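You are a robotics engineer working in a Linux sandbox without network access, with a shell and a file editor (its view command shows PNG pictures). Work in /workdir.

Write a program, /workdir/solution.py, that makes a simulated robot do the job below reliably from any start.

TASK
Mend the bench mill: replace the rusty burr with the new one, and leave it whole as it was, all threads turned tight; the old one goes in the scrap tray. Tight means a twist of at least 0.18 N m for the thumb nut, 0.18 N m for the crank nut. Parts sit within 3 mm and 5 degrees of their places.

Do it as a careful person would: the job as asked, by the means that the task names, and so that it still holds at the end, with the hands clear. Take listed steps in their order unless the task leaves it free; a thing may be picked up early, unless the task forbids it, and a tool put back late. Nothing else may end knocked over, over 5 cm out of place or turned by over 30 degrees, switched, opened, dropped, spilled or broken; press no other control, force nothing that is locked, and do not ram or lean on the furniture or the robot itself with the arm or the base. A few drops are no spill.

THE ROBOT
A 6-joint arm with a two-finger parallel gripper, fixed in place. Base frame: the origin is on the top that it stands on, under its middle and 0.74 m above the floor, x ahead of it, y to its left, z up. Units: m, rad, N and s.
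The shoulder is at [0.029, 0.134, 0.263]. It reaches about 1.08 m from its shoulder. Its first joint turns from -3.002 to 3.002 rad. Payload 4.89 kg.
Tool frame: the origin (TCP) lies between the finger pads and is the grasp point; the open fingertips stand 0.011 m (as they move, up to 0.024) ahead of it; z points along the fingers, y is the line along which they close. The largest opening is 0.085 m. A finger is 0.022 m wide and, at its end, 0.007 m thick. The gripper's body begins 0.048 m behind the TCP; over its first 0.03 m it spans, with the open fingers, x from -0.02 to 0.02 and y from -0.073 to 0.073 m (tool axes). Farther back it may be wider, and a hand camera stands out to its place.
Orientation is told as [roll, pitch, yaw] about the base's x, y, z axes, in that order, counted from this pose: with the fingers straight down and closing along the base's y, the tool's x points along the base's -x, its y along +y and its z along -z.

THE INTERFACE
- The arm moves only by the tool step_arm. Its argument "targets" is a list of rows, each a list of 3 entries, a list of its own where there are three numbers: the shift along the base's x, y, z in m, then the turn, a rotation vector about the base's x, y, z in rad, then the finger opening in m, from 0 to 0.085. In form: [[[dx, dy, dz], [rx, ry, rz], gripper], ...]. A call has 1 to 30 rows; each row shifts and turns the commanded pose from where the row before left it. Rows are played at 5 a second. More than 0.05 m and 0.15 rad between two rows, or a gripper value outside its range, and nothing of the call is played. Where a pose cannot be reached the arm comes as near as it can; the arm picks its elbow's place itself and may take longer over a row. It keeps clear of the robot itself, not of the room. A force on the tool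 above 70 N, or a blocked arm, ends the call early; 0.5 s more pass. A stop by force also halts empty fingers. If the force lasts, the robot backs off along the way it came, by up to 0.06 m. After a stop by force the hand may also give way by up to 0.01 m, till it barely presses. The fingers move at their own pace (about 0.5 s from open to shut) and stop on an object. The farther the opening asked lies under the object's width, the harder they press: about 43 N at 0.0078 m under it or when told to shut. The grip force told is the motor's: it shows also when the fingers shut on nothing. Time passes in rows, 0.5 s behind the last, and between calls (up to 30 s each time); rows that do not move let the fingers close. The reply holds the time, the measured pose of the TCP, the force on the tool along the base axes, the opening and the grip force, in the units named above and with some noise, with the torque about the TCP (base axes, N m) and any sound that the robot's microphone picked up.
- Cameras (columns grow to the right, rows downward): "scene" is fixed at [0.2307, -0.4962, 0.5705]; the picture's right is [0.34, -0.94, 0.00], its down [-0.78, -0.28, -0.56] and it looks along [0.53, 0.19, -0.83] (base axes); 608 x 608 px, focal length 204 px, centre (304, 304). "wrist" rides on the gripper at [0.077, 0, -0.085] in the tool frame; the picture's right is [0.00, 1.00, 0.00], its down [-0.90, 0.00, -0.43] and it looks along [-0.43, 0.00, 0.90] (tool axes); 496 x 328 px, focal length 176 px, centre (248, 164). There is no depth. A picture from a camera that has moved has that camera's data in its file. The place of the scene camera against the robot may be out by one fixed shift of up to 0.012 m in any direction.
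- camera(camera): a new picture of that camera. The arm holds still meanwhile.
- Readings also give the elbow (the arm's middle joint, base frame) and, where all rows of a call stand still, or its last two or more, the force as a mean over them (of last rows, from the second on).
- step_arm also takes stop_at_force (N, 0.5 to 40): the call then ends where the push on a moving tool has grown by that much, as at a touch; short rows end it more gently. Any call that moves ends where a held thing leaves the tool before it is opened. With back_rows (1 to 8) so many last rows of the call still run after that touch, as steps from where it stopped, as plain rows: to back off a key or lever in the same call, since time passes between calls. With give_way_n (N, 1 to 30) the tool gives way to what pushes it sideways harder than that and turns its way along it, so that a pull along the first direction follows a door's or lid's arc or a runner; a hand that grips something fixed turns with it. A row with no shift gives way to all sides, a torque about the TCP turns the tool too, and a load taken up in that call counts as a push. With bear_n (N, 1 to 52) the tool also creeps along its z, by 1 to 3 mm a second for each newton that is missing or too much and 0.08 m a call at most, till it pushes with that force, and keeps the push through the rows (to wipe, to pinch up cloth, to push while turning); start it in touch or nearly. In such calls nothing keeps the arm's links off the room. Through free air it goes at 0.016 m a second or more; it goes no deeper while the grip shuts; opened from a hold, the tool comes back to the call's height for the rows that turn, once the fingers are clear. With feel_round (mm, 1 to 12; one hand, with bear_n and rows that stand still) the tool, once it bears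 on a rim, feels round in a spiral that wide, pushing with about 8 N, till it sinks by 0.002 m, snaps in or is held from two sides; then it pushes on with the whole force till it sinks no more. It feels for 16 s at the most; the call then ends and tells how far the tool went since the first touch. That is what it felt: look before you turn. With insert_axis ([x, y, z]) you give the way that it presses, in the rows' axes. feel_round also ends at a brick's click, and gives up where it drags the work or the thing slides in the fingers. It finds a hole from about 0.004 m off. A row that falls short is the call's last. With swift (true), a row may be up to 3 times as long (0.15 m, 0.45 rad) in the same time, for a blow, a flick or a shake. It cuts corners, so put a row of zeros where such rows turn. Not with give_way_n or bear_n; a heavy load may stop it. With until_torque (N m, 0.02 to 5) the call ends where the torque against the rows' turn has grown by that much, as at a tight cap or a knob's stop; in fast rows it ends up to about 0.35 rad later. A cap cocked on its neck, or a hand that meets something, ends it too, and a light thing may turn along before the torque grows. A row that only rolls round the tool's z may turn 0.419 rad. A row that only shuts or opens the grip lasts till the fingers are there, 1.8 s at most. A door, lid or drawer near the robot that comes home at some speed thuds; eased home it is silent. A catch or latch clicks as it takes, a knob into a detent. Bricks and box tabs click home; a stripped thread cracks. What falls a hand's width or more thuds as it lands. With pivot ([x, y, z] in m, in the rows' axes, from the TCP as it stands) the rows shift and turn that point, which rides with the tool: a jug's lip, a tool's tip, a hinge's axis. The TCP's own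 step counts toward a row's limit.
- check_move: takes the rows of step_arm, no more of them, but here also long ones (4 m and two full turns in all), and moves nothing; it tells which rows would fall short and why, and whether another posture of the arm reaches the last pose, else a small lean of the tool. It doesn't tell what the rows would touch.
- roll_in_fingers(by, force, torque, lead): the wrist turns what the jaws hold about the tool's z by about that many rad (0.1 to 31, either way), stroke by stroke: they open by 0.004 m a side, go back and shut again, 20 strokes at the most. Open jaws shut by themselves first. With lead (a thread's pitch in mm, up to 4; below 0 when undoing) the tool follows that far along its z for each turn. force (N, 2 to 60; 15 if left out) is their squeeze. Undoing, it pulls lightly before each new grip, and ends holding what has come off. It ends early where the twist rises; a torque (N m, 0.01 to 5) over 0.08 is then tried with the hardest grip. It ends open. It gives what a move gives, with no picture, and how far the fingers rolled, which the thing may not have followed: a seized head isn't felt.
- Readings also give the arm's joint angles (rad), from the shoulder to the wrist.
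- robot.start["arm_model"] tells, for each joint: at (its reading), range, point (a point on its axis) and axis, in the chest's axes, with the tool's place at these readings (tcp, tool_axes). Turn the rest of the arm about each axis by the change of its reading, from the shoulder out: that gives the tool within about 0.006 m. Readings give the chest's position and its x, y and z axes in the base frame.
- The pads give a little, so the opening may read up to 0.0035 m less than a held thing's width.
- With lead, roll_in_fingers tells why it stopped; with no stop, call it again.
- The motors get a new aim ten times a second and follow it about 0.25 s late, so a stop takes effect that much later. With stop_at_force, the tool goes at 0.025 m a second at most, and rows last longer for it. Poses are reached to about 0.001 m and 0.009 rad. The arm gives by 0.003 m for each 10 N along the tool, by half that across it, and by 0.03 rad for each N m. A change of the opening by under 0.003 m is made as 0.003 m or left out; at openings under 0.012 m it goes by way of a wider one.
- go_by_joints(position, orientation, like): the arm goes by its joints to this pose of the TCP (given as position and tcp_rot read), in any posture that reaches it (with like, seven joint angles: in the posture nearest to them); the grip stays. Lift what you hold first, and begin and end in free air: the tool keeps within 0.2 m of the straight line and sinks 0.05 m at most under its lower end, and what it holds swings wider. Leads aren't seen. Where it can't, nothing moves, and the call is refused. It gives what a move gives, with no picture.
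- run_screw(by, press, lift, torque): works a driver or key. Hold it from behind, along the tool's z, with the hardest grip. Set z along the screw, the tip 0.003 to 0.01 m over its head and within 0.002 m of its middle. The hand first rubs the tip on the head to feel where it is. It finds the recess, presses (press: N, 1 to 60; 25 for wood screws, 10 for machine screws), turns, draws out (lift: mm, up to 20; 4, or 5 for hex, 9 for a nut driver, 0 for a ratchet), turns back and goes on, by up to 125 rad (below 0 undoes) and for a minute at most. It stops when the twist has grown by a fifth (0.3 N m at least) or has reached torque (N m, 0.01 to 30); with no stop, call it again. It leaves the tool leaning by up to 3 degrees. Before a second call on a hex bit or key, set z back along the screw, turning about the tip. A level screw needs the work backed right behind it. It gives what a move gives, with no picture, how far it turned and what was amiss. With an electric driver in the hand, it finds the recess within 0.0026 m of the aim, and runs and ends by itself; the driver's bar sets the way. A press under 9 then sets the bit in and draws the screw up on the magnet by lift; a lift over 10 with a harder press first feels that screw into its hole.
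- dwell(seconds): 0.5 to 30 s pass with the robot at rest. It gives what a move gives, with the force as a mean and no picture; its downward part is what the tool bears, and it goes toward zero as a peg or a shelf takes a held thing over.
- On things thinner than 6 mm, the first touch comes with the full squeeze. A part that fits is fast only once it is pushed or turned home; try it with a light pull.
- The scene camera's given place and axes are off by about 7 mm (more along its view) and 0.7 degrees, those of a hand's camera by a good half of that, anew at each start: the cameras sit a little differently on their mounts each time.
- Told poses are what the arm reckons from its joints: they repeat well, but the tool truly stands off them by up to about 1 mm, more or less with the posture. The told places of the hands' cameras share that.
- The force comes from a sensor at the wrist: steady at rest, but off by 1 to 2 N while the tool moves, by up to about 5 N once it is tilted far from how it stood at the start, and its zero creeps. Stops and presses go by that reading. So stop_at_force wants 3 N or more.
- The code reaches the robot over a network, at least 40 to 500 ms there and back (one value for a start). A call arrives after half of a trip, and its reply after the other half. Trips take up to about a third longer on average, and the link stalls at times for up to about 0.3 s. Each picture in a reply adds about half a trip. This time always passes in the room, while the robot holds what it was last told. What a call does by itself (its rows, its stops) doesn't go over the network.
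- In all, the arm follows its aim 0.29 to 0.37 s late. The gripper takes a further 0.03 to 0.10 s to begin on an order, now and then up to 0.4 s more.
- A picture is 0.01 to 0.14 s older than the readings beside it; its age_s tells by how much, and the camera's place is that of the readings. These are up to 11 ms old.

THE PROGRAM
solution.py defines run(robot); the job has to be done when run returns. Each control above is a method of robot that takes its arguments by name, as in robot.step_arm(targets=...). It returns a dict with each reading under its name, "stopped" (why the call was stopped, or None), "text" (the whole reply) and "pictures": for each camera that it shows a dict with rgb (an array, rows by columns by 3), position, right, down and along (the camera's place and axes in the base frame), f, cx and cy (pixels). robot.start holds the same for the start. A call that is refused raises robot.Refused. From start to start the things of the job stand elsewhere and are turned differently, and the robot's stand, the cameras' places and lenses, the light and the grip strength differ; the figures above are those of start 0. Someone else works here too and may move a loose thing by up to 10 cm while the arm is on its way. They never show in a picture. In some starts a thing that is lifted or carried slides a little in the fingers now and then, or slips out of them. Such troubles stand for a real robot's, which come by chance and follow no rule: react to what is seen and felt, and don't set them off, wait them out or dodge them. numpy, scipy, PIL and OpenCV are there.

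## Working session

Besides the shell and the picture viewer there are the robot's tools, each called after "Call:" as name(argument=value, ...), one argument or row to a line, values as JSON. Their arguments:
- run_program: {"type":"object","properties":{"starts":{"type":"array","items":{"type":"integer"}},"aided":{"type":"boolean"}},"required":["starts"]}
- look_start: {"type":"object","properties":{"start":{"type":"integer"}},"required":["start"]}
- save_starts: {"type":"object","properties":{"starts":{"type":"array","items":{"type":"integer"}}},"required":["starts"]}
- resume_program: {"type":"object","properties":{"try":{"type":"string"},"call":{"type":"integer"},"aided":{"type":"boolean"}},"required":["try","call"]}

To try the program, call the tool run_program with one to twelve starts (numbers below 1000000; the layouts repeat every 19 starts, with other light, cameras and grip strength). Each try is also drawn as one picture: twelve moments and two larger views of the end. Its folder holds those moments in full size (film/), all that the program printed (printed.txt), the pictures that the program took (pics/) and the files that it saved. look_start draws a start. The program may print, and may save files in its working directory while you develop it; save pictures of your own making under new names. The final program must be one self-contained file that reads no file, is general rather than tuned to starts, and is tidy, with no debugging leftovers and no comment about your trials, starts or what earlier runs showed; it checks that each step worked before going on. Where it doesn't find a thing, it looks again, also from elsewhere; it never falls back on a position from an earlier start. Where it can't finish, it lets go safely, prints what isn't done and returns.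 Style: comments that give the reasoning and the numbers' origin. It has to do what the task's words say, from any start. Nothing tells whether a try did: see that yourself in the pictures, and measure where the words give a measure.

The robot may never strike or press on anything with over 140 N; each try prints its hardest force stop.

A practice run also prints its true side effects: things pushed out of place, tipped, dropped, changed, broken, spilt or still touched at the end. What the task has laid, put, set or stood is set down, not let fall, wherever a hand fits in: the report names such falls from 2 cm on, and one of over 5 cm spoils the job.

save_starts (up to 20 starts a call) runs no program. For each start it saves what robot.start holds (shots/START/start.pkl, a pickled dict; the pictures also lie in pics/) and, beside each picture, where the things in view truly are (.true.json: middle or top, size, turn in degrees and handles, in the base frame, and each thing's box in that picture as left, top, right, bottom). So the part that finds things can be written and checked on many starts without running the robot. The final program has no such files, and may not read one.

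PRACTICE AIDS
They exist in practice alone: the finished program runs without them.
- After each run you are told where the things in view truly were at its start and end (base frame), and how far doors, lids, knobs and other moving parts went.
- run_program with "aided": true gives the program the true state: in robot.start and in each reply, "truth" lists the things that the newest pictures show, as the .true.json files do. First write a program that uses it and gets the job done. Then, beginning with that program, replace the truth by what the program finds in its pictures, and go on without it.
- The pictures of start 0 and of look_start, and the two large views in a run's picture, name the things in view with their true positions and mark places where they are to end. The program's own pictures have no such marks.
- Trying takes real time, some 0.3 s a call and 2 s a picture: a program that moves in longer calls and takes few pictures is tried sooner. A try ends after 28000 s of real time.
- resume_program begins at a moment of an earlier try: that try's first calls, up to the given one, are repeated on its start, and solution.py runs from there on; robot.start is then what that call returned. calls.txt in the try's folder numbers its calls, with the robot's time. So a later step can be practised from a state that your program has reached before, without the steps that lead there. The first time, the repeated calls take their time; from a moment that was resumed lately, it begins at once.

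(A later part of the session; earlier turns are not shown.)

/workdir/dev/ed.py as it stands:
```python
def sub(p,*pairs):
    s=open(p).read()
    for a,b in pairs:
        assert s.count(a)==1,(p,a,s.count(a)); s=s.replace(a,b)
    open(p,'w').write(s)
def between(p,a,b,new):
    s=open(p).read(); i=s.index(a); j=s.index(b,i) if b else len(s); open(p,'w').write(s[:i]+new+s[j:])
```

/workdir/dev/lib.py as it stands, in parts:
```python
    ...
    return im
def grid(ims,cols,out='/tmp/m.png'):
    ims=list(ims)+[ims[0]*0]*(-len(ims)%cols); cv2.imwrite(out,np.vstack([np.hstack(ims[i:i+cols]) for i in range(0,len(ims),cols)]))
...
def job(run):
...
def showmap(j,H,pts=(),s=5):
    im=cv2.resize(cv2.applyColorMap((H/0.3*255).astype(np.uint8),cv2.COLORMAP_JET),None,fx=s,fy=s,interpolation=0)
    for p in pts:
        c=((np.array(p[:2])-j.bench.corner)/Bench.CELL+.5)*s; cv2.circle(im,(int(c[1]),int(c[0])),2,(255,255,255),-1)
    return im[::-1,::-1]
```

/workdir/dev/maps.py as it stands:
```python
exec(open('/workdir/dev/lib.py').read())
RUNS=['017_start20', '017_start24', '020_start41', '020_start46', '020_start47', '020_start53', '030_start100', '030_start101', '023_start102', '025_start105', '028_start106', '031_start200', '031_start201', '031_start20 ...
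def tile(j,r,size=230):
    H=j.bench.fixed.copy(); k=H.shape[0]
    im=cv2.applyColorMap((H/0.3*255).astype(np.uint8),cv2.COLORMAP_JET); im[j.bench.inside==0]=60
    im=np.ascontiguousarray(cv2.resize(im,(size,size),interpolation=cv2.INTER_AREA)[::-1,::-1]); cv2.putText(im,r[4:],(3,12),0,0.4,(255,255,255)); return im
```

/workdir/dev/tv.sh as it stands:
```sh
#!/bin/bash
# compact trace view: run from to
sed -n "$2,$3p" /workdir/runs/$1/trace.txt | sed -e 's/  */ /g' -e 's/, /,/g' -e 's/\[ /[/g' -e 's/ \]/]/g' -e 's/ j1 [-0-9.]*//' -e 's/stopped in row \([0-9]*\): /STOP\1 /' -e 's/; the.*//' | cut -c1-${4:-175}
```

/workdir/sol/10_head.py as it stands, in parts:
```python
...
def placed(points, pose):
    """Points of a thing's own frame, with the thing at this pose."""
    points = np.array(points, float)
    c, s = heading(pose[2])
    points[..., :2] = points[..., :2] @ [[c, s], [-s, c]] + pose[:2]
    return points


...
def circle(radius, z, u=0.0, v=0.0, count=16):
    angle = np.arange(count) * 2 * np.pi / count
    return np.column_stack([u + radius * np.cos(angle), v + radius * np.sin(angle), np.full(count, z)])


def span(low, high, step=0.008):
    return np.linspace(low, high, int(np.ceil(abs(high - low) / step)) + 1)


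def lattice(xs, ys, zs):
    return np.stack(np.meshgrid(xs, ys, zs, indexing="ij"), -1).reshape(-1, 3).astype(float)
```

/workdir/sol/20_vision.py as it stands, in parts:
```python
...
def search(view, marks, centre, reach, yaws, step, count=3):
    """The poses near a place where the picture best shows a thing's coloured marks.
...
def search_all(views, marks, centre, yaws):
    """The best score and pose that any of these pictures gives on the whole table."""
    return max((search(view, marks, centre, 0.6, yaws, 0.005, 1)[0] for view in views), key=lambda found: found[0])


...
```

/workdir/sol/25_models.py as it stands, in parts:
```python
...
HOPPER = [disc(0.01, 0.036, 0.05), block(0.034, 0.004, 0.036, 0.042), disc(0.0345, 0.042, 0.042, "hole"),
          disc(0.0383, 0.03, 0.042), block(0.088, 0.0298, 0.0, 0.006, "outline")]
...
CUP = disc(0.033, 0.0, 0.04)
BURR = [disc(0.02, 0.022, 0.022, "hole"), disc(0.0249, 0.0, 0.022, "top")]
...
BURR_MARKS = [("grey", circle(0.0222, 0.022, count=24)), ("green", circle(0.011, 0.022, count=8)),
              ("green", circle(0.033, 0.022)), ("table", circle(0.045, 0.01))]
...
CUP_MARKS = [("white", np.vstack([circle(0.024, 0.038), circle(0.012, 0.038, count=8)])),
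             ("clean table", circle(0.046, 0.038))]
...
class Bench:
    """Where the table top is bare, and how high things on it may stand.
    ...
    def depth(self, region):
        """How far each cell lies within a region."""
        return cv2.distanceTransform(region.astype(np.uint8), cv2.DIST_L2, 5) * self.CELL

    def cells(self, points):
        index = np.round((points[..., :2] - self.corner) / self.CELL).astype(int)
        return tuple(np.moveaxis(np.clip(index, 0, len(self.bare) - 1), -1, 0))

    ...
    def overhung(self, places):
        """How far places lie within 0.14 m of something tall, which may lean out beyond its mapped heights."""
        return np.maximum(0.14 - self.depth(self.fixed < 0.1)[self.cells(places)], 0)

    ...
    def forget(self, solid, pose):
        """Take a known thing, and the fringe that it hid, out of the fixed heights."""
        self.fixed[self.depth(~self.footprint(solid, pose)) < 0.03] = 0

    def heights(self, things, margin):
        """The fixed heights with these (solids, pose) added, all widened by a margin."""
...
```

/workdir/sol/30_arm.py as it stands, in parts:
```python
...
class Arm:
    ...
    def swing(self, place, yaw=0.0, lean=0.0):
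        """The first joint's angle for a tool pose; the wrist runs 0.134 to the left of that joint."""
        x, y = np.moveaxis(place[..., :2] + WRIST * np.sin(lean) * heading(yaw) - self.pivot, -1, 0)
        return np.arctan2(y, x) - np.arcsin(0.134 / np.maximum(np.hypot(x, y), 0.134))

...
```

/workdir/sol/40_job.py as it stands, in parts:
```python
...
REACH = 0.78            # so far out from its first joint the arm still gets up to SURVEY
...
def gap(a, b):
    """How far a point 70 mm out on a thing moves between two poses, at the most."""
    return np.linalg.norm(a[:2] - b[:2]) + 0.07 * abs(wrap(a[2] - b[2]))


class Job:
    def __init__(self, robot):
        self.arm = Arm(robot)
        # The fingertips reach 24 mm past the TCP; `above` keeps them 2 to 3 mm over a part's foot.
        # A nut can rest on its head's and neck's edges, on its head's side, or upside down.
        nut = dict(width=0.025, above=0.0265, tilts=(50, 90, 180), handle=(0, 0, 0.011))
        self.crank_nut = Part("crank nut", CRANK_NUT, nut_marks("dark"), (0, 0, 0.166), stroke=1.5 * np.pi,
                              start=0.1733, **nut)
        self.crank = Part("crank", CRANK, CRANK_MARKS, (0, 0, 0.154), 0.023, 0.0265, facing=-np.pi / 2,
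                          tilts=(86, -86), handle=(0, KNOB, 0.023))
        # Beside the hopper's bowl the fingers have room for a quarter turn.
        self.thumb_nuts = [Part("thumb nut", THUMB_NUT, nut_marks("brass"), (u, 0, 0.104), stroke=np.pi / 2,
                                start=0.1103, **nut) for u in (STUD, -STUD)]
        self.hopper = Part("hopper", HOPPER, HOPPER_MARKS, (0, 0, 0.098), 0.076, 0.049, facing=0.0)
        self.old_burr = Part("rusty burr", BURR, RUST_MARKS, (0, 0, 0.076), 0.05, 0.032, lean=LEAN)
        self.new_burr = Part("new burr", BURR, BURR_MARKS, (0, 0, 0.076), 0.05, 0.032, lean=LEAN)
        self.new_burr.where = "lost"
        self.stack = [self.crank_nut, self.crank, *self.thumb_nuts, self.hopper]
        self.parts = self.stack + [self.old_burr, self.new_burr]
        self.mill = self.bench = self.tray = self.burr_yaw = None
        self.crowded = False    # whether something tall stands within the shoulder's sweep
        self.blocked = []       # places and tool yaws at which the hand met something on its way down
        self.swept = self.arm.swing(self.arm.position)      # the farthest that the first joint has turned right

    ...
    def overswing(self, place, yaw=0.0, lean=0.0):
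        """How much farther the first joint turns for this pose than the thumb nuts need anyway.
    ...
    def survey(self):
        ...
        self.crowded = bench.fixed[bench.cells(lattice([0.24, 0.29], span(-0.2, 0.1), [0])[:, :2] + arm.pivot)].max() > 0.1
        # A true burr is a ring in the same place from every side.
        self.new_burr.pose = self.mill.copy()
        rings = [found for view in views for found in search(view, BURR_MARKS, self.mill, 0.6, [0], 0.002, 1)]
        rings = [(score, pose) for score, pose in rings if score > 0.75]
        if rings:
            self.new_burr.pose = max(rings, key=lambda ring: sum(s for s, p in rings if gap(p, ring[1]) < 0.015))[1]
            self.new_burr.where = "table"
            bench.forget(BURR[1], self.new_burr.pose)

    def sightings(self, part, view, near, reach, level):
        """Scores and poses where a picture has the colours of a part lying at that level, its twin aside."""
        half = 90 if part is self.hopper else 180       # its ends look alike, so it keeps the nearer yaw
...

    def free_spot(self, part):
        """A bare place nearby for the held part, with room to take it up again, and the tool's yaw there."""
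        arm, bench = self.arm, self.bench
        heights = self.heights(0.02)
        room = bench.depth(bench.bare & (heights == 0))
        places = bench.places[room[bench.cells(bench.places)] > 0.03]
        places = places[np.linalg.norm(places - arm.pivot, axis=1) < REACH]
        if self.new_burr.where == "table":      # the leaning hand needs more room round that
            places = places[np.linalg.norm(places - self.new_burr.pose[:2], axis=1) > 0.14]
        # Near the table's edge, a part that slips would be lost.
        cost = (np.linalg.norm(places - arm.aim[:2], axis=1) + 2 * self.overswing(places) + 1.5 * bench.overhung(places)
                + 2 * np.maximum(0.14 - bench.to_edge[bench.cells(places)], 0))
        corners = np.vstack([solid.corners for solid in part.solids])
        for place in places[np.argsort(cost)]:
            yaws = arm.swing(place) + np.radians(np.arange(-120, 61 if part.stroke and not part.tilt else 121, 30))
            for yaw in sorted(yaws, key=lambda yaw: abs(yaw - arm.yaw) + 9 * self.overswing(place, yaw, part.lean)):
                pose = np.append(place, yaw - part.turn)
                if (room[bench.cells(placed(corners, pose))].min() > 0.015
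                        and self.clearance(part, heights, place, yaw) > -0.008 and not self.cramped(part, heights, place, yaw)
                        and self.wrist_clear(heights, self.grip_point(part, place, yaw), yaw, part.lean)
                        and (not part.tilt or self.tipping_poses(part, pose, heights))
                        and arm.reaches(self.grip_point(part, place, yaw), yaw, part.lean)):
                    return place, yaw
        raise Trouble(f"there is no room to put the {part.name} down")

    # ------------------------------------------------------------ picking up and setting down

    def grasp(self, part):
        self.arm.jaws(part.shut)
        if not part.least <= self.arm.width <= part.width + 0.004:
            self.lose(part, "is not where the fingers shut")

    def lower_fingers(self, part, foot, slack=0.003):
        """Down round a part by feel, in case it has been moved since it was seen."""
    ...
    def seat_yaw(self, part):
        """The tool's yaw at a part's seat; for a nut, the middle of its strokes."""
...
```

```bash
cd /workdir && dev/tv.sh 032_start203 890 1031 260 | grep -v "   fit best_fit" | cut -c1-420; dev/tv.sh 032_start203 910 1031 200 | grep "fit best_fit" | awk '{print $NF}' | sort | tail -3
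```

```text
== take_off hopper
#348 676.8 go<travel [421.7 -287.8 249.3] [0.002,0.0,-0.026] F [-0.1,-0.1,0.2] Mz -0.04 w 0.0852 
#349 PIC hover<take_off ('bench mill',[0.422,-0.287,0.089],-2.0,0) ('grinding cone',[0.422,-0.287,0.086],-2.0,0) ('copper hopper',[0.422,-0.287,0.123],-2.0,0) ('thumb nut',[0.501,-0.447,0.008],39.0,0) ('rusty burr',[0.422,-0.287,0.087],-2.0,0)
 fit hover<take_off [421.3 -287.4 -1.5] -> [421.63 -286.9 -1.91] 0.97 
#350 677.9 go<reach_in [421.1 -287.2 250.] [0.002,0.0,-0.026] F [0.5,-0.4,-0.5] Mz -0.05 w 0.0852 
#351 684.9 feel_to<feel_to [421.7 -287.5 161.7] [0.004,0.0,-0.026] F [-0.1,-0.3,0.4] Mz -0.04 w 0.0852 stop_at_force 
#352 686.7 feel_to<feel_to [421.4 -287.3 147.2] [0.004,0.0,-0.026] F [0.1,-0.4,0.5] Mz -0.02 w 0.0852 stop_at_force 
#353 PIC see_between_fingers<take_off
 fit see_between_fingers<take_off [421.6 -286.9 -1.9] -> [422.56 -286.93 -1.87] 0.90 
 fit see_between_fingers<take_off [424.6 -286.9 -1.9] -> [422.54 -286.91 -1.86] 0.92 
 fit see_between_fingers<take_off [423.1 -284.3 -1.9] -> [422.53 -286.92 -1.86] 0.93 
 fit see_between_fingers<take_off [420.1 -284.3 -1.9] -> [422.54 -286.9 -1.86] 0.93 
 fit see_between_fingers<take_off [418.6 -286.9 -1.9] -> [418.68 -286.86 -1.91] 0.55 
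 fit see_between_fingers<take_off [420.1 -289.5 -1.9] -> [422.55 -286.92 -1.86] 0.91 
 fit see_between_fingers<take_off [423.1 -289.5 -1.9] -> [422.54 -286.92 -1.87] 0.92 
#354 688.2 grasp<take_off [421.4 -287.2 147.3] [0.004,0.0,-0.026] F [0.4,0.1,0.0] Mz 0.01 w 0.076 
#355 690.9 feel_to<feel_to [421.6 -287. 176.8] [0.004,0.0,-0.026] F [-0.6,-0.9,-4.6] Mz -0.05 w 0.076 stop_at_force 
#356 692.0 go<go_height [421.7 -287.1 239.1] [0.004,0.0,-0.026] F [-0.7,-0.1,-4.9] Mz -0.05 w 0.076 
#427 700.9 go<travel [337. -346.5 242.1] [0.0,-0.001,-0.465] F [-0.3,-0.3,-0.1] Mz -0.02 w 0.0665 STOP11 the held thing left the tool
!! TROUBLE the hopper slipped out of the fingers
#428 702.1 recover<persist [336.7 -346.6 242.] [-0.002,-0.001,-0.466] F [0.3,-0.5,-0.4] Mz -0.03 w 0.0811 
#429 704.8 feel_to<feel_to [336.7 -346.3 271.9] [-0.002,-0.001,-0.466] F [-0.3,-0.7,-0.5] Mz -0.04 w 0.0811 stop_at_force 
#430 705.7 go<go_height [336.7 -346.3 271.8] [-0.002,-0.001,-0.466] F [-0.1,-0.8,-0.8] Mz -0.04 w 0.0811 
#431 710.5 go<travel [407.9 -290.3 299.7] [-0.002,0.0,-2.47] F [-1.4,-0.9,-0.6] Mz -0.04 w 0.0852 
#432 PIC look_at<lookouts ('burr',[0.277,-0.556,0.011],-61.0,0) ('copper hopper',[0.221,-0.529,0.04],-59.0,12)
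 search sightings<candidates [(0.65,[221.0,-506.0,-42.0]),(0.49,[243.0,-506.0,-42.0])]
 search sightings<candidates [(0.27,[430.0,-297.0,-97.0]),(0.25,[416.0,-275.0,-87.0])]
 search sightings<candidates [(0.24,[416.0,-279.0,53.0]),(0.24,[474.0,-267.0,-12.0])]
#433 714.4 go<travel [409.8 -399.2 299.7] [-0.003,-0.004,2.52] F [-1.1,-0.5,-0.9] Mz -0.02 w 0.0852 
#434 PIC look_at<lookouts
 search sightings<candidates [(0.59,[231.0,-506.0,-47.0]),(0.49,[209.0,-506.0,-52.0])]
 search sightings<candidates [(0.38,[390.0,-329.0,-32.0]),(0.27,[412.0,-291.0,-32.0])]
 search sightings<candidates [(0.31,[398.0,-341.0,-27.0]),(0.29,[416.0,-319.0,-42.0])]
#435 718.3 go<travel [441.7 -262. 449.8] [-0.002,-0.002,-2.47] F [-1.1,-0.3,-0.8] Mz -0.04 w 0.0852 
#436 PIC look_at<lookouts
 search sightings<candidates [(1.0,[221.0,-536.0,-62.0]),(0.71,[225.0,-514.0,-52.0])]
 search sightings<candidates [(0.27,[416.0,-277.0,-97.0]),(0.25,[462.0,-255.0,-102.0])]
 search sightings<candidates [(0.25,[418.0,-279.0,53.0]),(0.23,[468.0,-253.0,-12.0])]
#438 723.2 go<travel [221.5 -536.1 79.7] [0.002,0.0,2.667] F [-0.1,-0.3,0.0] Mz -0.02 w 0.0852 
#439 PIC examine<find
#440 728.3 go<travel [221.5 -536.2 79.7] [0.004,0.0,-1.526] F [0.1,-0.5,-0.8] Mz -0.02 w 0.0852 
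#441 PIC examine<find
#442 733.4 go<travel [221.6 -536.6 80.3] [0.002,-0.003,0.569] F [-0.7,-0.5,-0.8] Mz -0.03 w 0.0852 
#443 PIC examine<find
 search sightings<examine [(0.8,[215.0,-516.0,-47.0]),(0.65,[211.0,-538.0,-27.0])]
 search sightings<examine [(0.81,[227.0,-542.0,-67.0]),(0.71,[205.0,-550.0,-77.0])]
 search sightings<examine [(0.93,[223.0,-532.0,-57.0]),(0.58,[201.0,-526.0,-67.0])]
 fit examine<find [215. -516.5 -47.1] -> [213.03 -516.95 -47.66] 0.18 [2.1 1.4 4.6 -6. -6.2 -3.4]
 fit examine<find [217. -516.5 -47.1] -> [217.1 -517. -46.56] 0.13 [2.1 1.4 4.6 -6. -6.2 -3.4]
 fit examine<find [216. -514.8 -47.1] -> [215.77 -516.5 -45.] 0.14 [2.1 1.4 4.6 -6. -6.2 -3.4]
 fit examine<find [214. -514.8 -47.1] -> [212.96 -516.99 -47.68] 0.18 [2.1 1.4 4.6 -6. -6.2 -3.4]
 fit examine<find [213. -516.5 -47.1] -> [212.94 -517.02 -47.62] 0.17 [2.1 1.4 4.6 -6. -6.2 -3.4]
 fit examine<find [214. -518.2 -47.1] -> [212.95 -516.97 -49.04] 0.18 [2.1 1.4 4.6 -6. -6.2 -3.4]
 fit examine<find [216. -518.2 -47.1] -> [214.15 -516.75 -49.16] 0.16 [2.1 1.4 4.6 -6. -6.2 -3.4]
 fit examine<find [227. -542.5 -67.1] -> [229.35 -544.49 -64.01] 0.22 [2.1 1.4 4.6 -6. -6.2 -3.4]
 fit examine<find [229. -542.5 -67.1] -> [229.54 -544.31 -64.16] 0.21 [2.1 1.4 4.6 -6. -6.2 -3.4]
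 fit examine<find [228. -540.8 -67.1] -> [229.41 -544.4 -64.08] 0.21 [2.1 1.4 4.6 -6. -6.2 -3.4]
 fit examine<find [226. -540.8 -67.1] -> [228.31 -542.3 -63.81] 0.16 [2.1 1.4 4.6 -6. -6.2 -3.4]
 fit examine<find [225. -542.5 -67.1] -> [225.08 -544.1 -66.07] 0.14 [2.1 1.4 4.6 -6. -6.2 -3.4]
 fit examine<find [226. -544.2 -67.1] -> [225.7 -544.48 -66.05] 0.11 [2.1 1.4 4.6 -6. -6.2 -3.4]
 fit examine<find [228. -544.2 -67.1] -> [229.4 -544.42 -64.] 0.21 [2.1 1.4 4.6 -6. -6.2 -3.4]
 fit examine<find [223. -532.5 -57.1] -> [225.42 -532.61 -57.93] 0.24 [2.1 1.4 4.6 -6. -6.2 -3.4]
 fit examine<find [225. -532.5 -57.1] -> [226.69 -531.84 -59.23] 0.29 [2.1 1.4 4.6 -6. -6.2 -3.4]
 fit examine<find [224. -530.8 -57.1] -> [226.68 -531.79 -59.22] 0.29 [2.1 1.4 4.6 -6. -6.2 -3.4]
 fit examine<find [222. -530.8 -57.1] -> [221.62 -530.73 -56.4] 0.21 [2.1 1.4 4.6 -6. -6.2 -3.4]
 fit examine<find [221. -532.5 -57.1] -> [218.94 -531.81 -54.4] 0.20 [2.1 1.4 4.6 -6. -6.2 -3.4]
 fit examine<find [222. -534.2 -57.1] -> [219.93 -532.4 -54.79] 0.18 [2.1 1.4 4.6 -6. -6.2 -3.4]
 fit examine<find [224. -534.2 -57.1] -> [225.17 -532.97 -57.77] 0.22 [2.1 1.4 4.6 -6. -6.2 -3.4]
#445 740.9 go<travel [224.6 -516.4 79.7] [0.0,0.0,3.08] F [-0.3,-0.8,0.1] Mz -0.04 w 0.0852 
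#446 742.9 go<travel [225. -514.4 80.1] [0.0,-0.002,2.679] F [0.2,-0.8,-0.9] Mz -0.04 w 0.0852 
#447 PIC examine<find
#448 747.9 go<travel [225.1 -514.5 79.8] [0.001,0.0,-1.513] F [-0.3,-0.3,-0.9] Mz -0.03 w 0.0852 
#449 PIC examine<find
#450 753.1 go<travel [225.3 -514.5 79.4] [0.002,-0.004,0.583] F [-0.6,-0.4,-0.9] Mz -0.03 w 0.0852 
#451 PIC examine<find
 search sightings<examine [(0.89,[221.0,-522.0,-62.0]),(0.56,[243.0,-522.0,-47.0])]
 search sightings<examine [(0.85,[227.0,-530.0,-52.0]),(0.63,[205.0,-534.0,-82.0])]
 search sightings<examine [(0.9,[221.0,-522.0,-52.0]),(0.69,[243.0,-530.0,-72.0])]
 fit examine<find [221. -522.5 -62.1] -> [220.08 -525.1 -60.09] 0.29 [2.1 1.4 4.6 -6. -6.2 -3.4]
 fit examine<find [223. -522.5 -62.1] -> [220.09 -525.01 -60.1] 0.29 [2.1 1.4 4.6 -6. -6.2 -3.4]
 fit examine<find [222. -520.8 -62.1] -> [220.09 -524.78 -60.17] 0.27 [2.1 1.4 4.6 -6. -6.2 -3.4]
 fit examine<find [220. -520.8 -62.1] -> [219.32 -523.69 -60.14] 0.27 [2.1 1.4 4.6 -6. -6.2 -3.4]
 fit examine<find [219. -522.5 -62.1] -> [220.04 -524.9 -60.11] 0.28 [2.1 1.4 4.6 -6. -6.2 -3.4]
 fit examine<find [220. -524.2 -62.1] -> [220.05 -525.45 -60.11] 0.30 [2.1 1.4 4.6 -6. -6.2 -3.4]
 fit examine<find [222. -524.2 -62.1] -> [220.04 -525.32 -60.08] 0.31 [2.1 1.4 4.6 -6. -6.2 -3.4]
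 fit examine<find [227. -530.5 -52.1] -> [226.05 -530.53 -54.72] 0.19 [2.1 1.4 4.6 -6. -6.2 -3.4]
 fit examine<find [229. -530.5 -52.1] -> [227.89 -530.22 -54.72] 0.19 [2.1 1.4 4.6 -6. -6.2 -3.4]
 fit examine<find [228. -528.8 -52.1] -> [227.21 -530.35 -55.48] 0.19 [2.1 1.4 4.6 -6. -6.2 -3.4]
 fit examine<find [226. -528.8 -52.1] -> [224.71 -528.53 -54.63] 0.18 [2.1 1.4 4.6 -6. -6.2 -3.4]
 fit examine<find [225. -530.5 -52.1] -> [223.48 -529.5 -53.55] 0.20 [2.1 1.4 4.6 -6. -6.2 -3.4]
 fit examine<find [226. -532.2 -52.1] -> [225.66 -530.5 -54.41] 0.18 [2.1 1.4 4.6 -6. -6.2 -3.4]
 fit examine<find [228. -532.2 -52.1] -> [226.79 -530.37 -55.23] 0.17 [2.1 1.4 4.6 -6. -6.2 -3.4]
 fit examine<find [221. -522.5 -52.1] -> [220.94 -521.55 -54.89] 0.18 [2.1 1.4 4.6 -6. -6.2 -3.4]
 fit examine<find [223. -522.5 -52.1] -> [221.42 -521.88 -55.52] 0.21 [2.1 1.4 4.6 -6. -6.2 -3.4]
 fit examine<find [222. -520.8 -52.1] -> [221.43 -521.23 -55.18] 0.17 [2.1 1.4 4.6 -6. -6.2 -3.4]
 fit examine<find [220. -520.8 -52.1] -> [220.28 -520.34 -55.46] 0.19 [2.1 1.4 4.6 -6. -6.2 -3.4]
 fit examine<find [219. -522.5 -52.1] -> [219.39 -521.92 -53.71] 0.16 [2.1 1.4 4.6 -6. -6.2 -3.4]
 fit examine<find [220. -524.2 -52.1] -> [219.63 -526.63 -50.92] 0.19 [2.1 1.4 4.6 -6. -6.2 -3.4]
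 fit examine<find [222. -524.2 -52.1] -> [220.68 -523.98 -53.2] 0.16 [2.1 1.4 4.6 -6. -6.2 -3.4]
#453 760.6 go<travel [241.4 -534.2 80.1] [0.0,-0.001,3.114] F [-0.2,-0.8,-0.5] Mz -0.04 w 0.0852 
#454 762.5 go<travel [243.2 -536.2 79.8] [0.0,-0.003,2.707] F [-0.8,0.4,-0.6] Mz -0.05 w 0.0852 
#455 PIC examine<find
#456 767.6 go<travel [243.3 -536. 79.5] [0.0,-0.002,-1.482] F [-0.3,0.6,-0.9] Mz -0.04 w 0.0852 
#457 PIC examine<find
#458 772.7 go<travel [242.8 -536.3 79.7] [0.0,0.0,0.612] F [-0.2,-0.7,-1.2] Mz -0.03 w 0.0852 
#459 PIC examine<find
 search sightings<examine [(0.81,[223.0,-524.0,-62.0]),(0.54,[245.0,-520.0,-72.0])]
 search sightings<examine [(0.89,[223.0,-532.0,-57.0]),(0.84,[223.0,-554.0,-62.0])]
 search sightings<examine [(0.91,[223.0,-528.0,-52.0]),(0.73,[245.0,-516.0,-52.0])]
 fit examine<find [223. -524.5 -62.1] -> [220.75 -526.53 -60.71] 0.25 [2.1 1.4 4.6 -6. -6.2 -3.4]
 fit examine<find [225. -524.5 -62.1] -> [222.52 -526.76 -61.87] 0.22 [2.1 1.4 4.6 -6. -6.2 -3.4]
 fit examine<find [224. -522.8 -62.1] -> [222.11 -526.12 -61.86] 0.22 [2.1 1.4 4.6 -6. -6.2 -3.4]
 fit examine<find [222. -522.8 -62.1] -> [218.61 -524.07 -60.49] 0.25 [2.1 1.4 4.6 -6. -6.2 -3.4]
 fit examine<find [221. -524.5 -62.1] -> [219.4 -525.9 -60.39] 0.29 [2.1 1.4 4.6 -6. -6.2 -3.4]
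 fit examine<find [222. -526.2 -62.1] -> [220.93 -526.9 -60.59] 0.24 [2.1 1.4 4.6 -6. -6.2 -3.4]
 fit examine<find [224. -526.2 -62.1] -> [221.26 -526.93 -60.79] 0.22 [2.1 1.4 4.6 -6. -6.2 -3.4]
 fit examine<find [223. -532.5 -57.1] -> [222.26 -532.51 -59.64] 0.26 [2.1 1.4 4.6 -6. -6.2 -3.4]
 fit examine<find [225. -532.5 -57.1] -> [222.76 -532.49 -59.44] 0.24 [2.1 1.4 4.6 -6. -6.2 -3.4]
 fit examine<find [224. -530.8 -57.1] -> [222.64 -530.29 -58.58] 0.22 [2.1 1.4 4.6 -6. -6.2 -3.4]
 fit examine<find [222. -530.8 -57.1] -> [221.12 -530.31 -59.6] 0.30 [2.1 1.4 4.6 -6. -6.2 -3.4]
 fit examine<find [221. -532.5 -57.1] -> [222.16 -532.46 -59.65] 0.26 [2.1 1.4 4.6 -6. -6.2 -3.4]
 fit examine<find [222. -534.2 -57.1] -> [222.19 -532.51 -59.65] 0.25 [2.1 1.4 4.6 -6. -6.2 -3.4]
 fit examine<find [224. -534.2 -57.1] -> [222.36 -532.51 -59.6] 0.25 [2.1 1.4 4.6 -6. -6.2 -3.4]
 fit examine<find [223. -528.5 -52.1] -> [223.1 -527.89 -54.38] 0.20 [2.1 1.4 4.6 -6. -6.2 -3.4]
 fit examine<find [225. -528.5 -52.1] -> [224.57 -527.67 -53.43] 0.20 [2.1 1.4 4.6 -6. -6.2 -3.4]
 fit examine<find [224. -526.8 -52.1] -> [224.26 -527.59 -53.16] 0.20 [2.1 1.4 4.6 -6. -6.2 -3.4]
 fit examine<find [222. -526.8 -52.1] -> [222.79 -526.77 -54.86] 0.25 [2.1 1.4 4.6 -6. -6.2 -3.4]
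 fit examine<find [221. -528.5 -52.1] -> [222.17 -529.22 -51.24] 0.20 [2.1 1.4 4.6 -6. -6.2 -3.4]
 fit examine<find [222. -530.2 -52.1] -> [221.23 -530.29 -51.8] 0.22 [2.1 1.4 4.6 -6. -6.2 -3.4]
 fit examine<find [224. -530.2 -52.1] -> [223.91 -529.01 -54.55] 0.19 [2.1 1.4 4.6 -6. -6.2 -3.4]
#460 780.1 go<travel [385.1 -458.8 407.8] [0.0,-0.005,-2.44] F [-1.1,-1.0,-0.9] Mz -0.03 w 0.0852 
#461 783.4 go<travel [446.3 -425.9 450.] [0.0,0.002,2.52] F [0.1,-0.8,-1.1] Mz -0.03 w 0.0852 
#462 PIC look_at<lookouts
 search sightings<candidates [(0.7,[219.0,-528.0,-57.0]),(0.53,[241.0,-514.0,-72.0])]
 search sightings<candidates [(0.27,[390.0,-327.0,43.0]),(0.24,[412.0,-339.0,-107.0])]
 search sightings<candidates [(0.29,[398.0,-337.0,48.0]),(0.23,[462.0,-343.0,-72.0])]
#463 789.5 go<travel [284.2 -222.4 450.1] [-0.002,0.001,-1.166] F [-0.1,-0.7,-0.4] Mz -0.04 w 0.0852 
#464 PIC look_at<lookouts
 search sightings<candidates [(0.94,[223.0,-536.0,-62.0]),(0.69,[245.0,-540.0,-52.0])]
 search sightings<candidates [(0.23,[426.0,-277.0,-57.0]),(0.22,[376.0,-251.0,8.0])]
 search sightings<candidates [(0.23,[418.0,-269.0,-57.0]),(0.21,[366.0,-245.0,8.0])]
!! TROUBLE the hopper is nowhere to be seen
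```

```bash
cd /workdir && for r in 029_start8 032_start8; do echo $r; grep "set_down<park" runs/$r/trace.txt | sed -e 's/  */ /g' | cut -c1-150; grep -o "#[0-9]* PIC [a-z_<]*\|('leaflet'[^)]*)" runs/$r/trace.txt | grep -B1 leaflet | tr '\n' ' '; echo; done; cat > /tmp/t2.py <<'E'
exec(open('/workdir/dev/maps.py').read())
j=job('032_start8'); j.new_burr.where='table'; j.new_burr.pose=np.array([.228,-.217,0]); j.bench.forget(BURR[1],j.new_burr.pose)
b=j.bench; H=j.heights(0.02); room=b.depth(b.bare&(H==0)); P=b.places[room[b.cells(b.places)]>0.03]
ov=j.overswing(P); oh=b.overhung(P)
im=np.ascontiguousarray(showmap(j,j.heights(0.0),s=2)); n=im.shape[0]
im[(b.inside==0).repeat(2,0).repeat(2,1)[::-1,::-1]]=40
for p,o,h in zip(P,ov,oh):
    c=n-((p-b.corner)/Bench.CELL+.5)*2
    col=(0,255,0) if o==0 else (0,255,255) if o<0.1 else (0,128,255) if o<0.2 else (0,0,255)
    cv2.circle(im,(int(c[1]),int(c[0])),3,col,-1 if h==0 else 1)
cv2.imwrite('/tmp/m.png',im[100:1050,150:900])
E
python3 /tmp/t2.py
```

```text
029_start8

032_start8
#54 169.7 set_down<park [ 546.4 -227.4 26.1] [0.0, 0.002, -1.73] F [-0.2, -0.3, 0.4] Mz 0.02 w 0.0403 j1 -0.691 
#66 199.6 set_down<park [ 366. -247.6 25.7] [0.002, -0.004, -1.029] F [-0.5, 0.0, 0.6] Mz 0.02 w 0.038 j1 -1.028 
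#137 408.1 set_down<park [ 606.7 -207. 27.9] [-0.003, -0.002, -1.637] F [-0.6, 0.0, 0.6] Mz 0.03 w 0.0396 j1 -0.593 
#209 624.5 set_down<park [ 666.1 -467.9 28.1] [0.0, -0.002, -1.365] F [-0.4, 0.0, 0.4] Mz 0.03 w 0.0396 j1 -0.833 
#224 663.1 set_down<park [ 305.8 -507.7 48.8] [0.0, 0.007, -0.836] F [-0.3, 0.7, 0.7] Mz 0.03 w 0.0851 j1 -1.358 
#2 PIC survey<persist ('leaflet', [0.444, 0.002, 0.133], 3.0, 0) -- #7 PIC survey<persist ('leaflet', [0.456, -0.002, 0.133], 4.0, 0) -- #12 PIC survey<persist ('leaflet', [0.465, -0.006, 0.133], 4.0, 0) -- #57 PIC hover<take_off ('leaflet', [0.466, -0.006, 0.133], 4.0, 0) #69 PIC hover<take_off ('leaflet', [0.467, -0.007, 0.133], 4.0, 0) #141 PIC hover<take_off ('leaflet', [0.475, -0.016, 0.133], 6.0, 0) #212 PIC hover<take_off ('leaflet', [0.477, -0.016, 0.133], 6.0, 0) -- #227 PIC look_at<lookouts ('leaflet', [0.489, -0.027, 0.133], 8.0, 0) 
```

View /tmp/m.png

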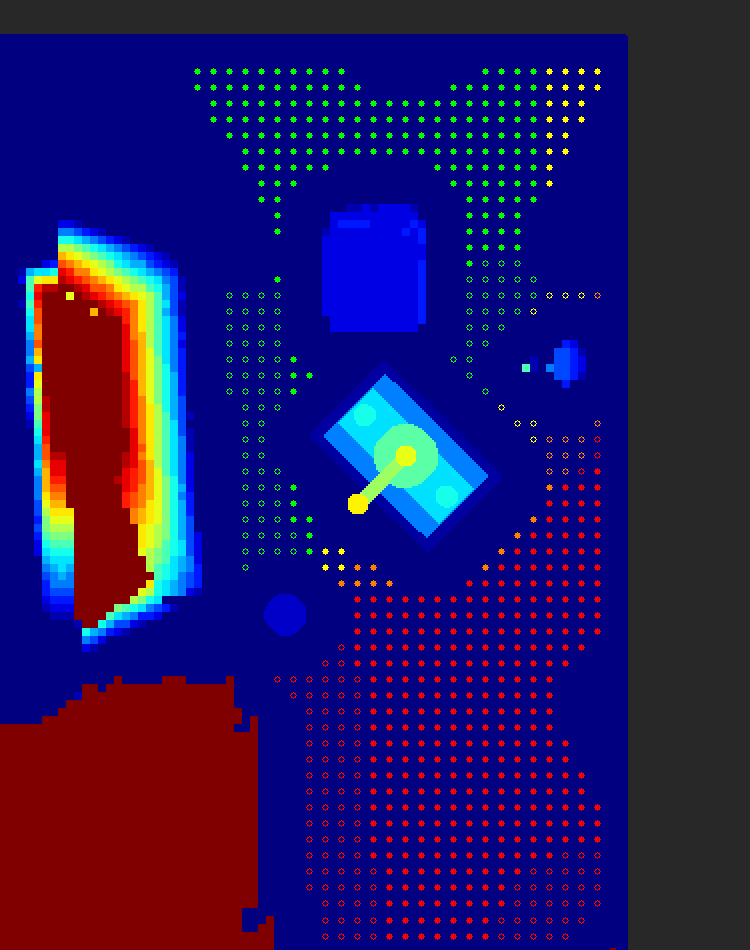

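```bash
cd /workdir && cat > /tmp/t3.py <<'E'
exec(open('/workdir/dev/maps.py').read())
import inspect,textwrap
src=open('/workdir/sol/40_job.py').read()
body=src[src.index('    def free_spot'):src.index('    # ------------------------------------------------------------ picking up')]
for r in RUNS+['032_start8','032_start206']:
    j=job(r)
    if not j.crowded: continue
    rings=[f for v in j.views for f in search(v,BURR_MARKS,j.mill,0.6,[0],0.002,1)]; rings=[(s,p) for s,p in rings if s>.75]
    j.new_burr.pose=max(rings,key=lambda ring: sum(s for s,p in rings if gap(p,ring[1])<0.015))[1]; j.new_burr.where='table'; j.bench.forget(BURR[1],j.new_burr.pose)
    s,p=search_all(j.views,CUP_MARKS,j.mill,[0])
    if s>.85: j.bench.fixed=j.bench.heights([([CUP],p)],0.0)
    for W in (2,8):
        ns={}; exec(textwrap.dedent(body.replace('2 * self.overswing(places)',f'{W} * self.overswing(places)')),globals(),ns)
        for p in j.stack: p.where='mill'
        out=[]
        for p in j.stack:
            j.arm.aim=np.append(placed(p.seat,j.mill)[:2],0.25); j.arm.yaw=j.seat_yaw(p); p.where='hand'; p.turn=j.arm.yaw-j.mill[2]
            try:
                pl,y=ns['free_spot'](j,p); p.where='table'; p.pose=np.append(pl,y-p.turn); out.append('%s/%.2f'%((pl*1e3).round().astype(int).tolist(),j.overswing(pl)))
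            except Trouble as e: out.append(str(e)); p.where='lost'
        print(r,int(r.split('start')[1])%19,W,(j.mill*[1e3,1e3,57.3]).round(),*out)
E
python3 /tmp/t3.py
```

```text
020_start46 8 2 [ 426. -367.   46.] [546, -227]/0.00 [646, -447]/0.00 [606, -207]/0.00 [566, -447]/0.00 [306, -507]/0.22
020_start46 8 8 [ 426. -367.   46.] [546, -227]/0.00 [646, -447]/0.00 [606, -207]/0.00 [566, -447]/0.00 [306, -507]/0.22
020_start53 15 2 [ 321. -345.   22.] [341, -485]/0.00 [241, -245]/0.00 [481, -405]/0.00 [421, -465]/0.00 [621, -485]/0.00
020_start53 15 8 [ 321. -345.   22.] [401, -465]/0.00 [241, -245]/0.00 [481, -405]/0.00 [541, -445]/0.00 [681, -465]/0.00
023_start102 7 2 [ 437. -410.    5.] [597, -510]/0.00 [457, -550]/0.07 [697, -250]/0.00 [757, -270]/0.00 [797, -190]/0.00
023_start102 7 8 [ 437. -410.    5.] [597, -510]/0.00 [697, -250]/0.00 [757, -270]/0.00 [797, -130]/0.00 [817, -30]/0.00
025_start105 10 2 [ 427. -365.  335.] [587, -505]/0.02 [547, -285]/0.00 [727, -265]/0.00 [787, -245]/0.00 [367, -505]/0.19
025_start105 10 8 [ 427. -365.  335.] [647, -505]/0.00 [547, -285]/0.00 [727, -265]/0.00 [787, -245]/0.00 [367, -505]/0.19
031_start200 10 2 [ 427. -364.  335.] [607, -263]/0.00 [587, -503]/0.02 [687, -243]/0.00 [747, -263]/0.00 [367, -503]/0.19
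031_start200 10 8 [ 427. -364.  335.] [607, -263]/0.00 [627, -503]/0.01 [687, -243]/0.00 [747, -263]/0.00 [367, -503]/0.19
031_start205 15 2 [ 322. -345.   23.] [342, -485]/0.00 [242, -245]/0.00 [442, -445]/0.00 [522, -445]/0.00 [662, -465]/0.00
031_start205 15 8 [ 322. -345.   23.] [402, -465]/0.00 [242, -245]/0.00 [482, -425]/0.00 [542, -465]/0.00 [682, -465]/0.00
031_start207 17 2 [ 410. -400.  327.] [570, -500]/0.00 [650, -500]/0.00 [710, -260]/0.00 [770, -280]/0.00 [350, -540]/0.19
031_start207 17 8 [ 410. -400.  327.] [570, -500]/0.00 [650, -500]/0.00 [710, -260]/0.00 [770, -280]/0.00 [350, -540]/0.19
031_start209 0 2 [ 434. -452.  355.] [494, -292]/0.00 [434, -332]/0.00 [634, -492]/0.00 [314, -332]/0.02 [774, -272]/0.00
031_start209 0 8 [ 434. -452.  355.] [494, -292]/0.00 [434, -332]/0.00 [634, -492]/0.00 [314, -332]/0.02 [774, -272]/0.00
032_start8 8 2 [ 426. -367.   45.] [546, -227]/0.00 [366, -247]/0.00 [606, -207]/0.00 [666, -467]/0.00 [306, -507]/0.22
032_start8 8 8 [ 426. -367.   45.] [546, -227]/0.00 [366, -247]/0.00 [606, -207]/0.00 [666, -467]/0.00 [306, -507]/0.22
```

```bash
cd /workdir && python3 - <<'E'
exec(open('dev/ed.py').read())
sub('sol/40_job.py',
("""        heights = self.heights(0.02)
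        room =""","""        heights = self.heights(0.02)
        if self.reserved is not None and self.hopper.where == "mill":
            heights = np.maximum(heights, bench.heights([(HOPPER, self.reserved)], 0.02))
        room ="""),
("2 * self.overswing(places) +","5 * self.overswing(places) +"),
("self.tray = self.burr_yaw = None\n","self.tray = self.burr_yaw = None\n        self.reserved = None    # the pose on the table that is kept free for the hopper\n"),
("""            bench.forget(BURR[1], self.new_burr.pose)
""","""            bench.forget(BURR[1], self.new_burr.pose)
        if self.crowded:        # the hopper comes off last but needs the most room
            self.reserved = np.append(*self.free_spot(self.hopper))
"""))
E
python3 - <<'E'
s=open('/tmp/t3.py').read()
s=s.replace("for W in (2,8):","for W in (2,5):").replace("'2 * self.overswing(places)'","'5 * self.overswing(places)'")
s=s.replace("        out=[]\n","        out=[]; j.reserved=None; j.arm.aim=np.append(j.mill[:2],.25); j.hopper.turn=0; j.reserved=np.append(*ns['free_spot'](j,j.hopper)); out.append((j.reserved*[1e3,1e3,57.3]).round())\n")
open('/tmp/t3.py','w').write(s)
E
python3 /tmp/t3.py;  for r in 020_start46 016_start8 028_start8; do echo $r; grep "set_down<park" runs/$r/trace.txt | sed -e 's/  */ /g' | cut -c1-150; done
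```

```text
020_start46 8 2 [ 426. -367.   46.] [ 306. -507.  -48.] [546, -227]/0.00 [646, -447]/0.00 [606, -207]/0.00 [566, -447]/0.00 [306, -507]/0.22
020_start46 8 5 [ 426. -367.   46.] [ 306. -507.  -48.] [546, -227]/0.00 [646, -447]/0.00 [606, -207]/0.00 [566, -447]/0.00 [306, -507]/0.22
020_start53 15 2 [ 321. -345.   22.] [ 381. -505.   50.] [521, -445]/0.00 [241, -245]/0.00 [581, -465]/0.00 [641, -485]/0.00 [381, -505]/0.00
020_start53 15 5 [ 321. -345.   22.] [ 381. -505. -130.] [521, -445]/0.00 [241, -245]/0.00 [581, -465]/0.00 [641, -485]/0.00 [381, -505]/0.00
023_start102 7 2 [ 437. -410.    5.] [ 737. -230.    0.] [597, -510]/0.00 [457, -550]/0.07 [797, -130]/0.00 [817, -70]/0.00 [737, -230]/0.00
023_start102 7 5 [ 437. -410.    5.] [ 737. -230.    0.] [597, -510]/0.00 [797, -130]/0.00 [457, -550]/0.07 [837, -10]/0.00 [737, -230]/0.00
025_start105 10 2 [ 427. -365.  335.] [ 747. -245.   -0.] [587, -505]/0.02 [547, -285]/0.00 [487, -525]/0.11 [367, -485]/0.16 [747, -245]/0.00
025_start105 10 5 [ 427. -365.  335.] [ 747. -245.   -0.] [647, -505]/0.00 [547, -285]/0.00 [567, -505]/0.03 [487, -525]/0.11 [747, -245]/0.00
031_start200 10 2 [ 427. -364.  335.] [ 747. -243.   -0.] [587, -503]/0.02 [547, -283]/0.00 [467, -523]/0.12 [367, -483]/0.16 [747, -243]/0.00
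031_start200 10 5 [ 427. -364.  335.] [ 747. -243.   -0.] [647, -503]/0.00 [547, -283]/0.00 [567, -503]/0.03 [467, -523]/0.12 [747, -243]/0.00
031_start205 15 2 [ 322. -345.   23.] [ 402. -465.   23.] [222, -205]/0.03 [462, -265]/0.00 [542, -465]/0.00 [602, -485]/0.00 [402, -465]/0.00
031_start205 15 5 [ 322. -345.   23.] [ 402. -465. -157.] [542, -465]/0.00 [242, -245]/0.00 [602, -485]/0.00 [662, -465]/0.00 [402, -465]/0.00
031_start207 17 2 [ 410. -400.  327.] [ 710. -240.   -1.] [570, -500]/0.00 [650, -500]/0.00 [370, -540]/0.17 [310, -500]/0.19 [710, -240]/0.00
031_start207 17 5 [ 410. -400.  327.] [ 710. -240.   -1.] [570, -500]/0.00 [650, -500]/0.00 [370, -540]/0.17 [310, -500]/0.19 [710, -240]/0.00
031_start209 0 2 [ 434. -452.  355.] [ 474. -272.   11.] [314, -332]/0.02 [654, -492]/0.00 [694, -252]/0.00 [754, -272]/0.00 [454, -292]/0.00
031_start209 0 5 [ 434. -452.  355.] [ 474. -272.   11.] [634, -492]/0.00 [314, -332]/0.02 [694, -252]/0.00 [754, -272]/0.00 [474, -272]/0.00
032_start8 8 2 [ 426. -367.   45.] [ 306. -507.  -48.] [546, -227]/0.00 [366, -247]/0.00 [606, -207]/0.00 [666, -467]/0.00 [306, -507]/0.22
032_start8 8 5 [ 426. -367.   45.] [ 306. -507.  -48.] [546, -227]/0.00 [366, -247]/0.00 [606, -207]/0.00 [666, -467]/0.00 [306, -507]/0.22
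020_start46
#54 172.5 set_down<park [ 526.1 -466.6 26.2] [0.0, 0.0, 0.058] F [-0.2, 0.3, 0.3] Mz 0.02 w 0.0403 j1 -0.991 
#67 201.5 set_down<park [ 366.3 -247. 25.9] [-0.005, 0.002, -1.031] F [-0.2, -0.9, 0.2] Mz 0.01 w 0.0369 j1 -1.023 
#142 412.8 set_down<park [ 585.9 -446.6 27.3] [0.005, 0.0, -1.943] F [0.5, 0.4, 0.6] Mz 0.01 w 0.0395 j1 -0.901 
#210 611.4 set_down<park [ 466.3 -527. 27.4] [0.002, -0.002, -0.6] F [0.1, -0.4, 0.4] Mz 0.01 w 0.0403 j1 -1.117 
#224 645.3 set_down<park [ 526.2 -186.7 49.4] [0.002, -0.002, -0.129] F [-0.5, 0.2, -0.2] Mz 0.0 w 0.0851 j1 -0.653 
016_start8
028_start8
#53 165.9 set_down<park [ 546. -447.4 26. ] [-0.001, 0.002, 0.105] F [0.2, -0.3, 0.3] Mz 0.02 w 0.0403 j1 -0.948 
#65 195.3 set_down<park [ 366.6 -247. 25.4] [0.0, 0.0, -1.026] F [-0.1, -0.4, -0.1] Mz 0.02 w 0.038 j1 -1.026 
#134 396.4 set_down<park [ 546. -227. 28.2] [0.002, -0.002, -1.736] F [-0.6, -0.1, 0.4] Mz 0.04 w 0.0396 j1 -0.689 
#204 602.8 set_down<park [ 426.4 -547.8 27.2] [0.003, 0.003, -1.71] F [-0.8, 0.0, 0.7] Mz 0.04 w 0.0403 j1 -1.187 
#218 636.1 set_down<park [ 646. -507.7 49.5] [-0.002, -0.004, -1.412] F [-0.5, 0.2, 0.6] Mz 0.03 w 0.0851 j1 -0.887 grep: runs/016_start8/trace.txt: No such file or directory
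```

```bash
cd /workdir && python3 - <<'E'
exec(open('dev/ed.py').read())
sub('sol/40_job.py',("axis=1) < REACH]","axis=1) < REACH + 0.09]       # lower down it reaches farther"))
E
python3 /tmp/t3.py | awk '$3==5'; sed -i 's/j.reserved=np.append(\*ns\[.free_spot.\](j,j.hopper)); out.append((j.reserved\*\[1e3,1e3,57.3\]).round())/pass/' /tmp/t3.py; echo no reserve; python3 /tmp/t3.py | awk '$3==5'
```

```text
020_start46 8 5 [ 426. -367.   46.] [ 686. -467. -167.] [546, -227]/0.00 [626, -207]/0.00 [726, -207]/0.00 [806, -387]/0.00 [686, -467]/0.00
020_start53 15 5 [ 321. -345.   22.] [ 381. -505. -130.] [521, -445]/0.00 [241, -245]/0.00 [581, -465]/0.00 [641, -485]/0.00 [381, -505]/0.00
023_start102 7 5 [ 437. -410.    5.] [ 657. -530.  -21.] [697, -250]/0.00 [757, -270]/0.00 [777, -490]/0.00 [777, -190]/0.00 [657, -530]/0.00
025_start105 10 5 [ 427. -365.  335.] [ 747. -245.   -0.] [647, -505]/0.00 [547, -285]/0.00 [567, -505]/0.03 [807, -345]/0.00 [747, -245]/0.00
031_start200 10 5 [ 427. -364.  335.] [ 747. -243.   -0.] [647, -503]/0.00 [547, -283]/0.00 [567, -503]/0.03 [807, -343]/0.00 [747, -243]/0.00
031_start205 15 5 [ 322. -345.   23.] [ 402. -465. -157.] [542, -465]/0.00 [242, -245]/0.00 [602, -485]/0.00 [662, -465]/0.00 [402, -465]/0.00
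031_start207 17 5 [ 410. -400.  327.] [ 710. -240.   -1.] [570, -500]/0.00 [650, -500]/0.00 [770, -480]/0.00 [810, -360]/0.00 [710, -240]/0.00
031_start209 0 5 [ 434. -452.  355.] [ 474. -272.   11.] [634, -492]/0.00 [314, -332]/0.02 [674, -552]/0.00 [734, -492]/0.00 [474, -272]/0.00
032_start8 8 5 [ 426. -367.   45.] [ 686. -467. -167.] [546, -227]/0.00 [366, -247]/0.00 [606, -207]/0.00 [706, -207]/0.00 [686, -467]/0.00
no reserve
020_start46 8 5 [ 426. -367.   46.] [546, -227]/0.00 [646, -447]/0.00 [606, -207]/0.00 [566, -447]/0.00 [786, -447]/0.00
020_start53 15 5 [ 321. -345.   22.] [401, -465]/0.00 [241, -245]/0.00 [481, -405]/0.00 [541, -445]/0.00 [661, -505]/0.00
023_start102 7 5 [ 437. -410.    5.] [597, -510]/0.00 [657, -530]/0.00 [697, -250]/0.00 [757, -270]/0.00 [797, -190]/0.00
025_start105 10 5 [ 427. -365.  335.] [647, -505]/0.00 [547, -285]/0.00 [727, -265]/0.00 [567, -505]/0.03 [827, -345]/0.00
031_start200 10 5 [ 427. -364.  335.] [607, -263]/0.00 [667, -503]/0.00 [687, -243]/0.00 [747, -263]/0.00 [827, -343]/0.00
031_start205 15 5 [ 322. -345.   23.] [402, -465]/0.00 [242, -245]/0.00 [482, -425]/0.00 [542, -465]/0.00 [662, -505]/0.00
031_start207 17 5 [ 410. -400.  327.] [570, -500]/0.00 [650, -500]/0.00 [710, -260]/0.00 [770, -280]/0.00 [830, -400]/0.00
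031_start209 0 5 [ 434. -452.  355.] [494, -292]/0.00 [434, -332]/0.00 [634, -492]/0.00 [314, -332]/0.02 [774, -272]/0.00
032_start8 8 5 [ 426. -367.   45.] [546, -227]/0.00 [366, -247]/0.00 [606, -207]/0.00 [666, -467]/0.00 [786, -447]/0.00
```

```bash
cd /workdir && cat > /tmp/t4.py <<'E'
exec(open('/workdir/dev/maps.py').read())
for r in RUNS+['032_start8','032_start206']:
    T=open(f'/workdir/runs/{r}/trace.txt').read()
    L=re.findall(r"\('leaflet', \[([^\]]*)\], ([-0-9.]*)",T); j1=min(float(x) for x in re.findall(r' j1 (\S+)',T))
    j=job(r); b=j.bench
    xs=[x for x in np.arange(0.22,0.5,0.01) if b.fixed[b.cells(lattice([x],span(-0.2,0.1),[0])[:,:2]+j.arm.pivot)].max()>0.1]
    print(int(r.split('start')[1])%19,r,j.crowded,'first x %.2f'%xs[0] if xs else '',L[:1],L[-1:],j1, 'need %.2f'%min(j.arm.swing(placed(n.seat,j.mill)) for n in j.thumb_nuts))
E
python3 /tmp/t4.py | sort -n
```

```text
0 031_start209 True first x 0.22 [] [] -1.227 need -1.23
1 017_start20 False first x 0.37 [('0.64, -0.006, 0.133', '-2.0')] [('0.64, -0.006, 0.133', '-2.0')] -0.99 need -0.98
3 020_start41 False first x 0.37 [('0.637, -0.046, 0.133', '11.0')] [('0.637, -0.046, 0.133', '11.0')] -0.99 need -0.98
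5 017_start24 False first x 0.39 [('0.645, -0.078, 0.133', '17.0')] [('0.645, -0.078, 0.133', '17.0')] -1.185 need -1.10
5 030_start100 False first x 0.40 [('0.645, -0.078, 0.133', '17.0')] [('0.66, -0.078, 0.133', '16.0')] -1.684 need -1.10
6 030_start101 False first x 0.46 [('0.726, -0.003, 0.133', '-2.0')] [('0.726, -0.003, 0.133', '-2.0')] -1.531 need -0.97
7 023_start102 True first x 0.22 [] [] -1.21 need -1.20
8 020_start46 True first x 0.22 [('0.444, 0.002, 0.133', '3.0')] [('0.485, -0.012, 0.133', '4.0')] -1.185 need -1.18
8 032_start8 True first x 0.22 [('0.444, 0.002, 0.133', '3.0')] [('0.489, -0.027, 0.133', '8.0')] -1.363 need -1.18
9 020_start47 False first x 0.34 [('0.651, -0.015, 0.133', '5.0')] [('0.651, -0.015, 0.133', '5.0')] -1.325 need -1.32
10 025_start105 True first x 0.23 [('0.499, -0.085, 0.133', '8.0')] [('0.499, -0.085, 0.133', '8.0')] -1.285 need -1.14
10 031_start200 True first x 0.23 [] [] -1.278 need -1.14
11 028_start106 False first x 0.38 [('0.645, -0.07, 0.133', '-1.0')] [('0.645, -0.07, 0.133', '-1.0')] -1.363 need -1.09
11 031_start201 False first x 0.38 [] [] -1.239 need -1.10
12 031_start202 False first x 0.35 [] [] -1.175 need -0.95
13 031_start203 False first x 0.37 [] [] -1.117 need -1.11
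14 031_start204 False first x 0.38 [] [] -0.951 need -0.92
15 020_start53 True first x 0.22 [('0.497, -0.052, 0.133', '-7.0')] [('0.497, -0.052, 0.133', '-7.0')] -1.466 need -1.41
15 031_start205 True first x 0.22 [] [] -1.513 need -1.41
16 032_start206 False first x 0.48 [('0.756, 0.023, 0.133', '1.0')] [('0.756, 0.023, 0.133', '1.0')] -1.527 need -0.99
17 031_start207 True first x 0.26 [] [] -1.192 need -1.19
18 031_start208 False  [] [] -1.052 need -1.05
```

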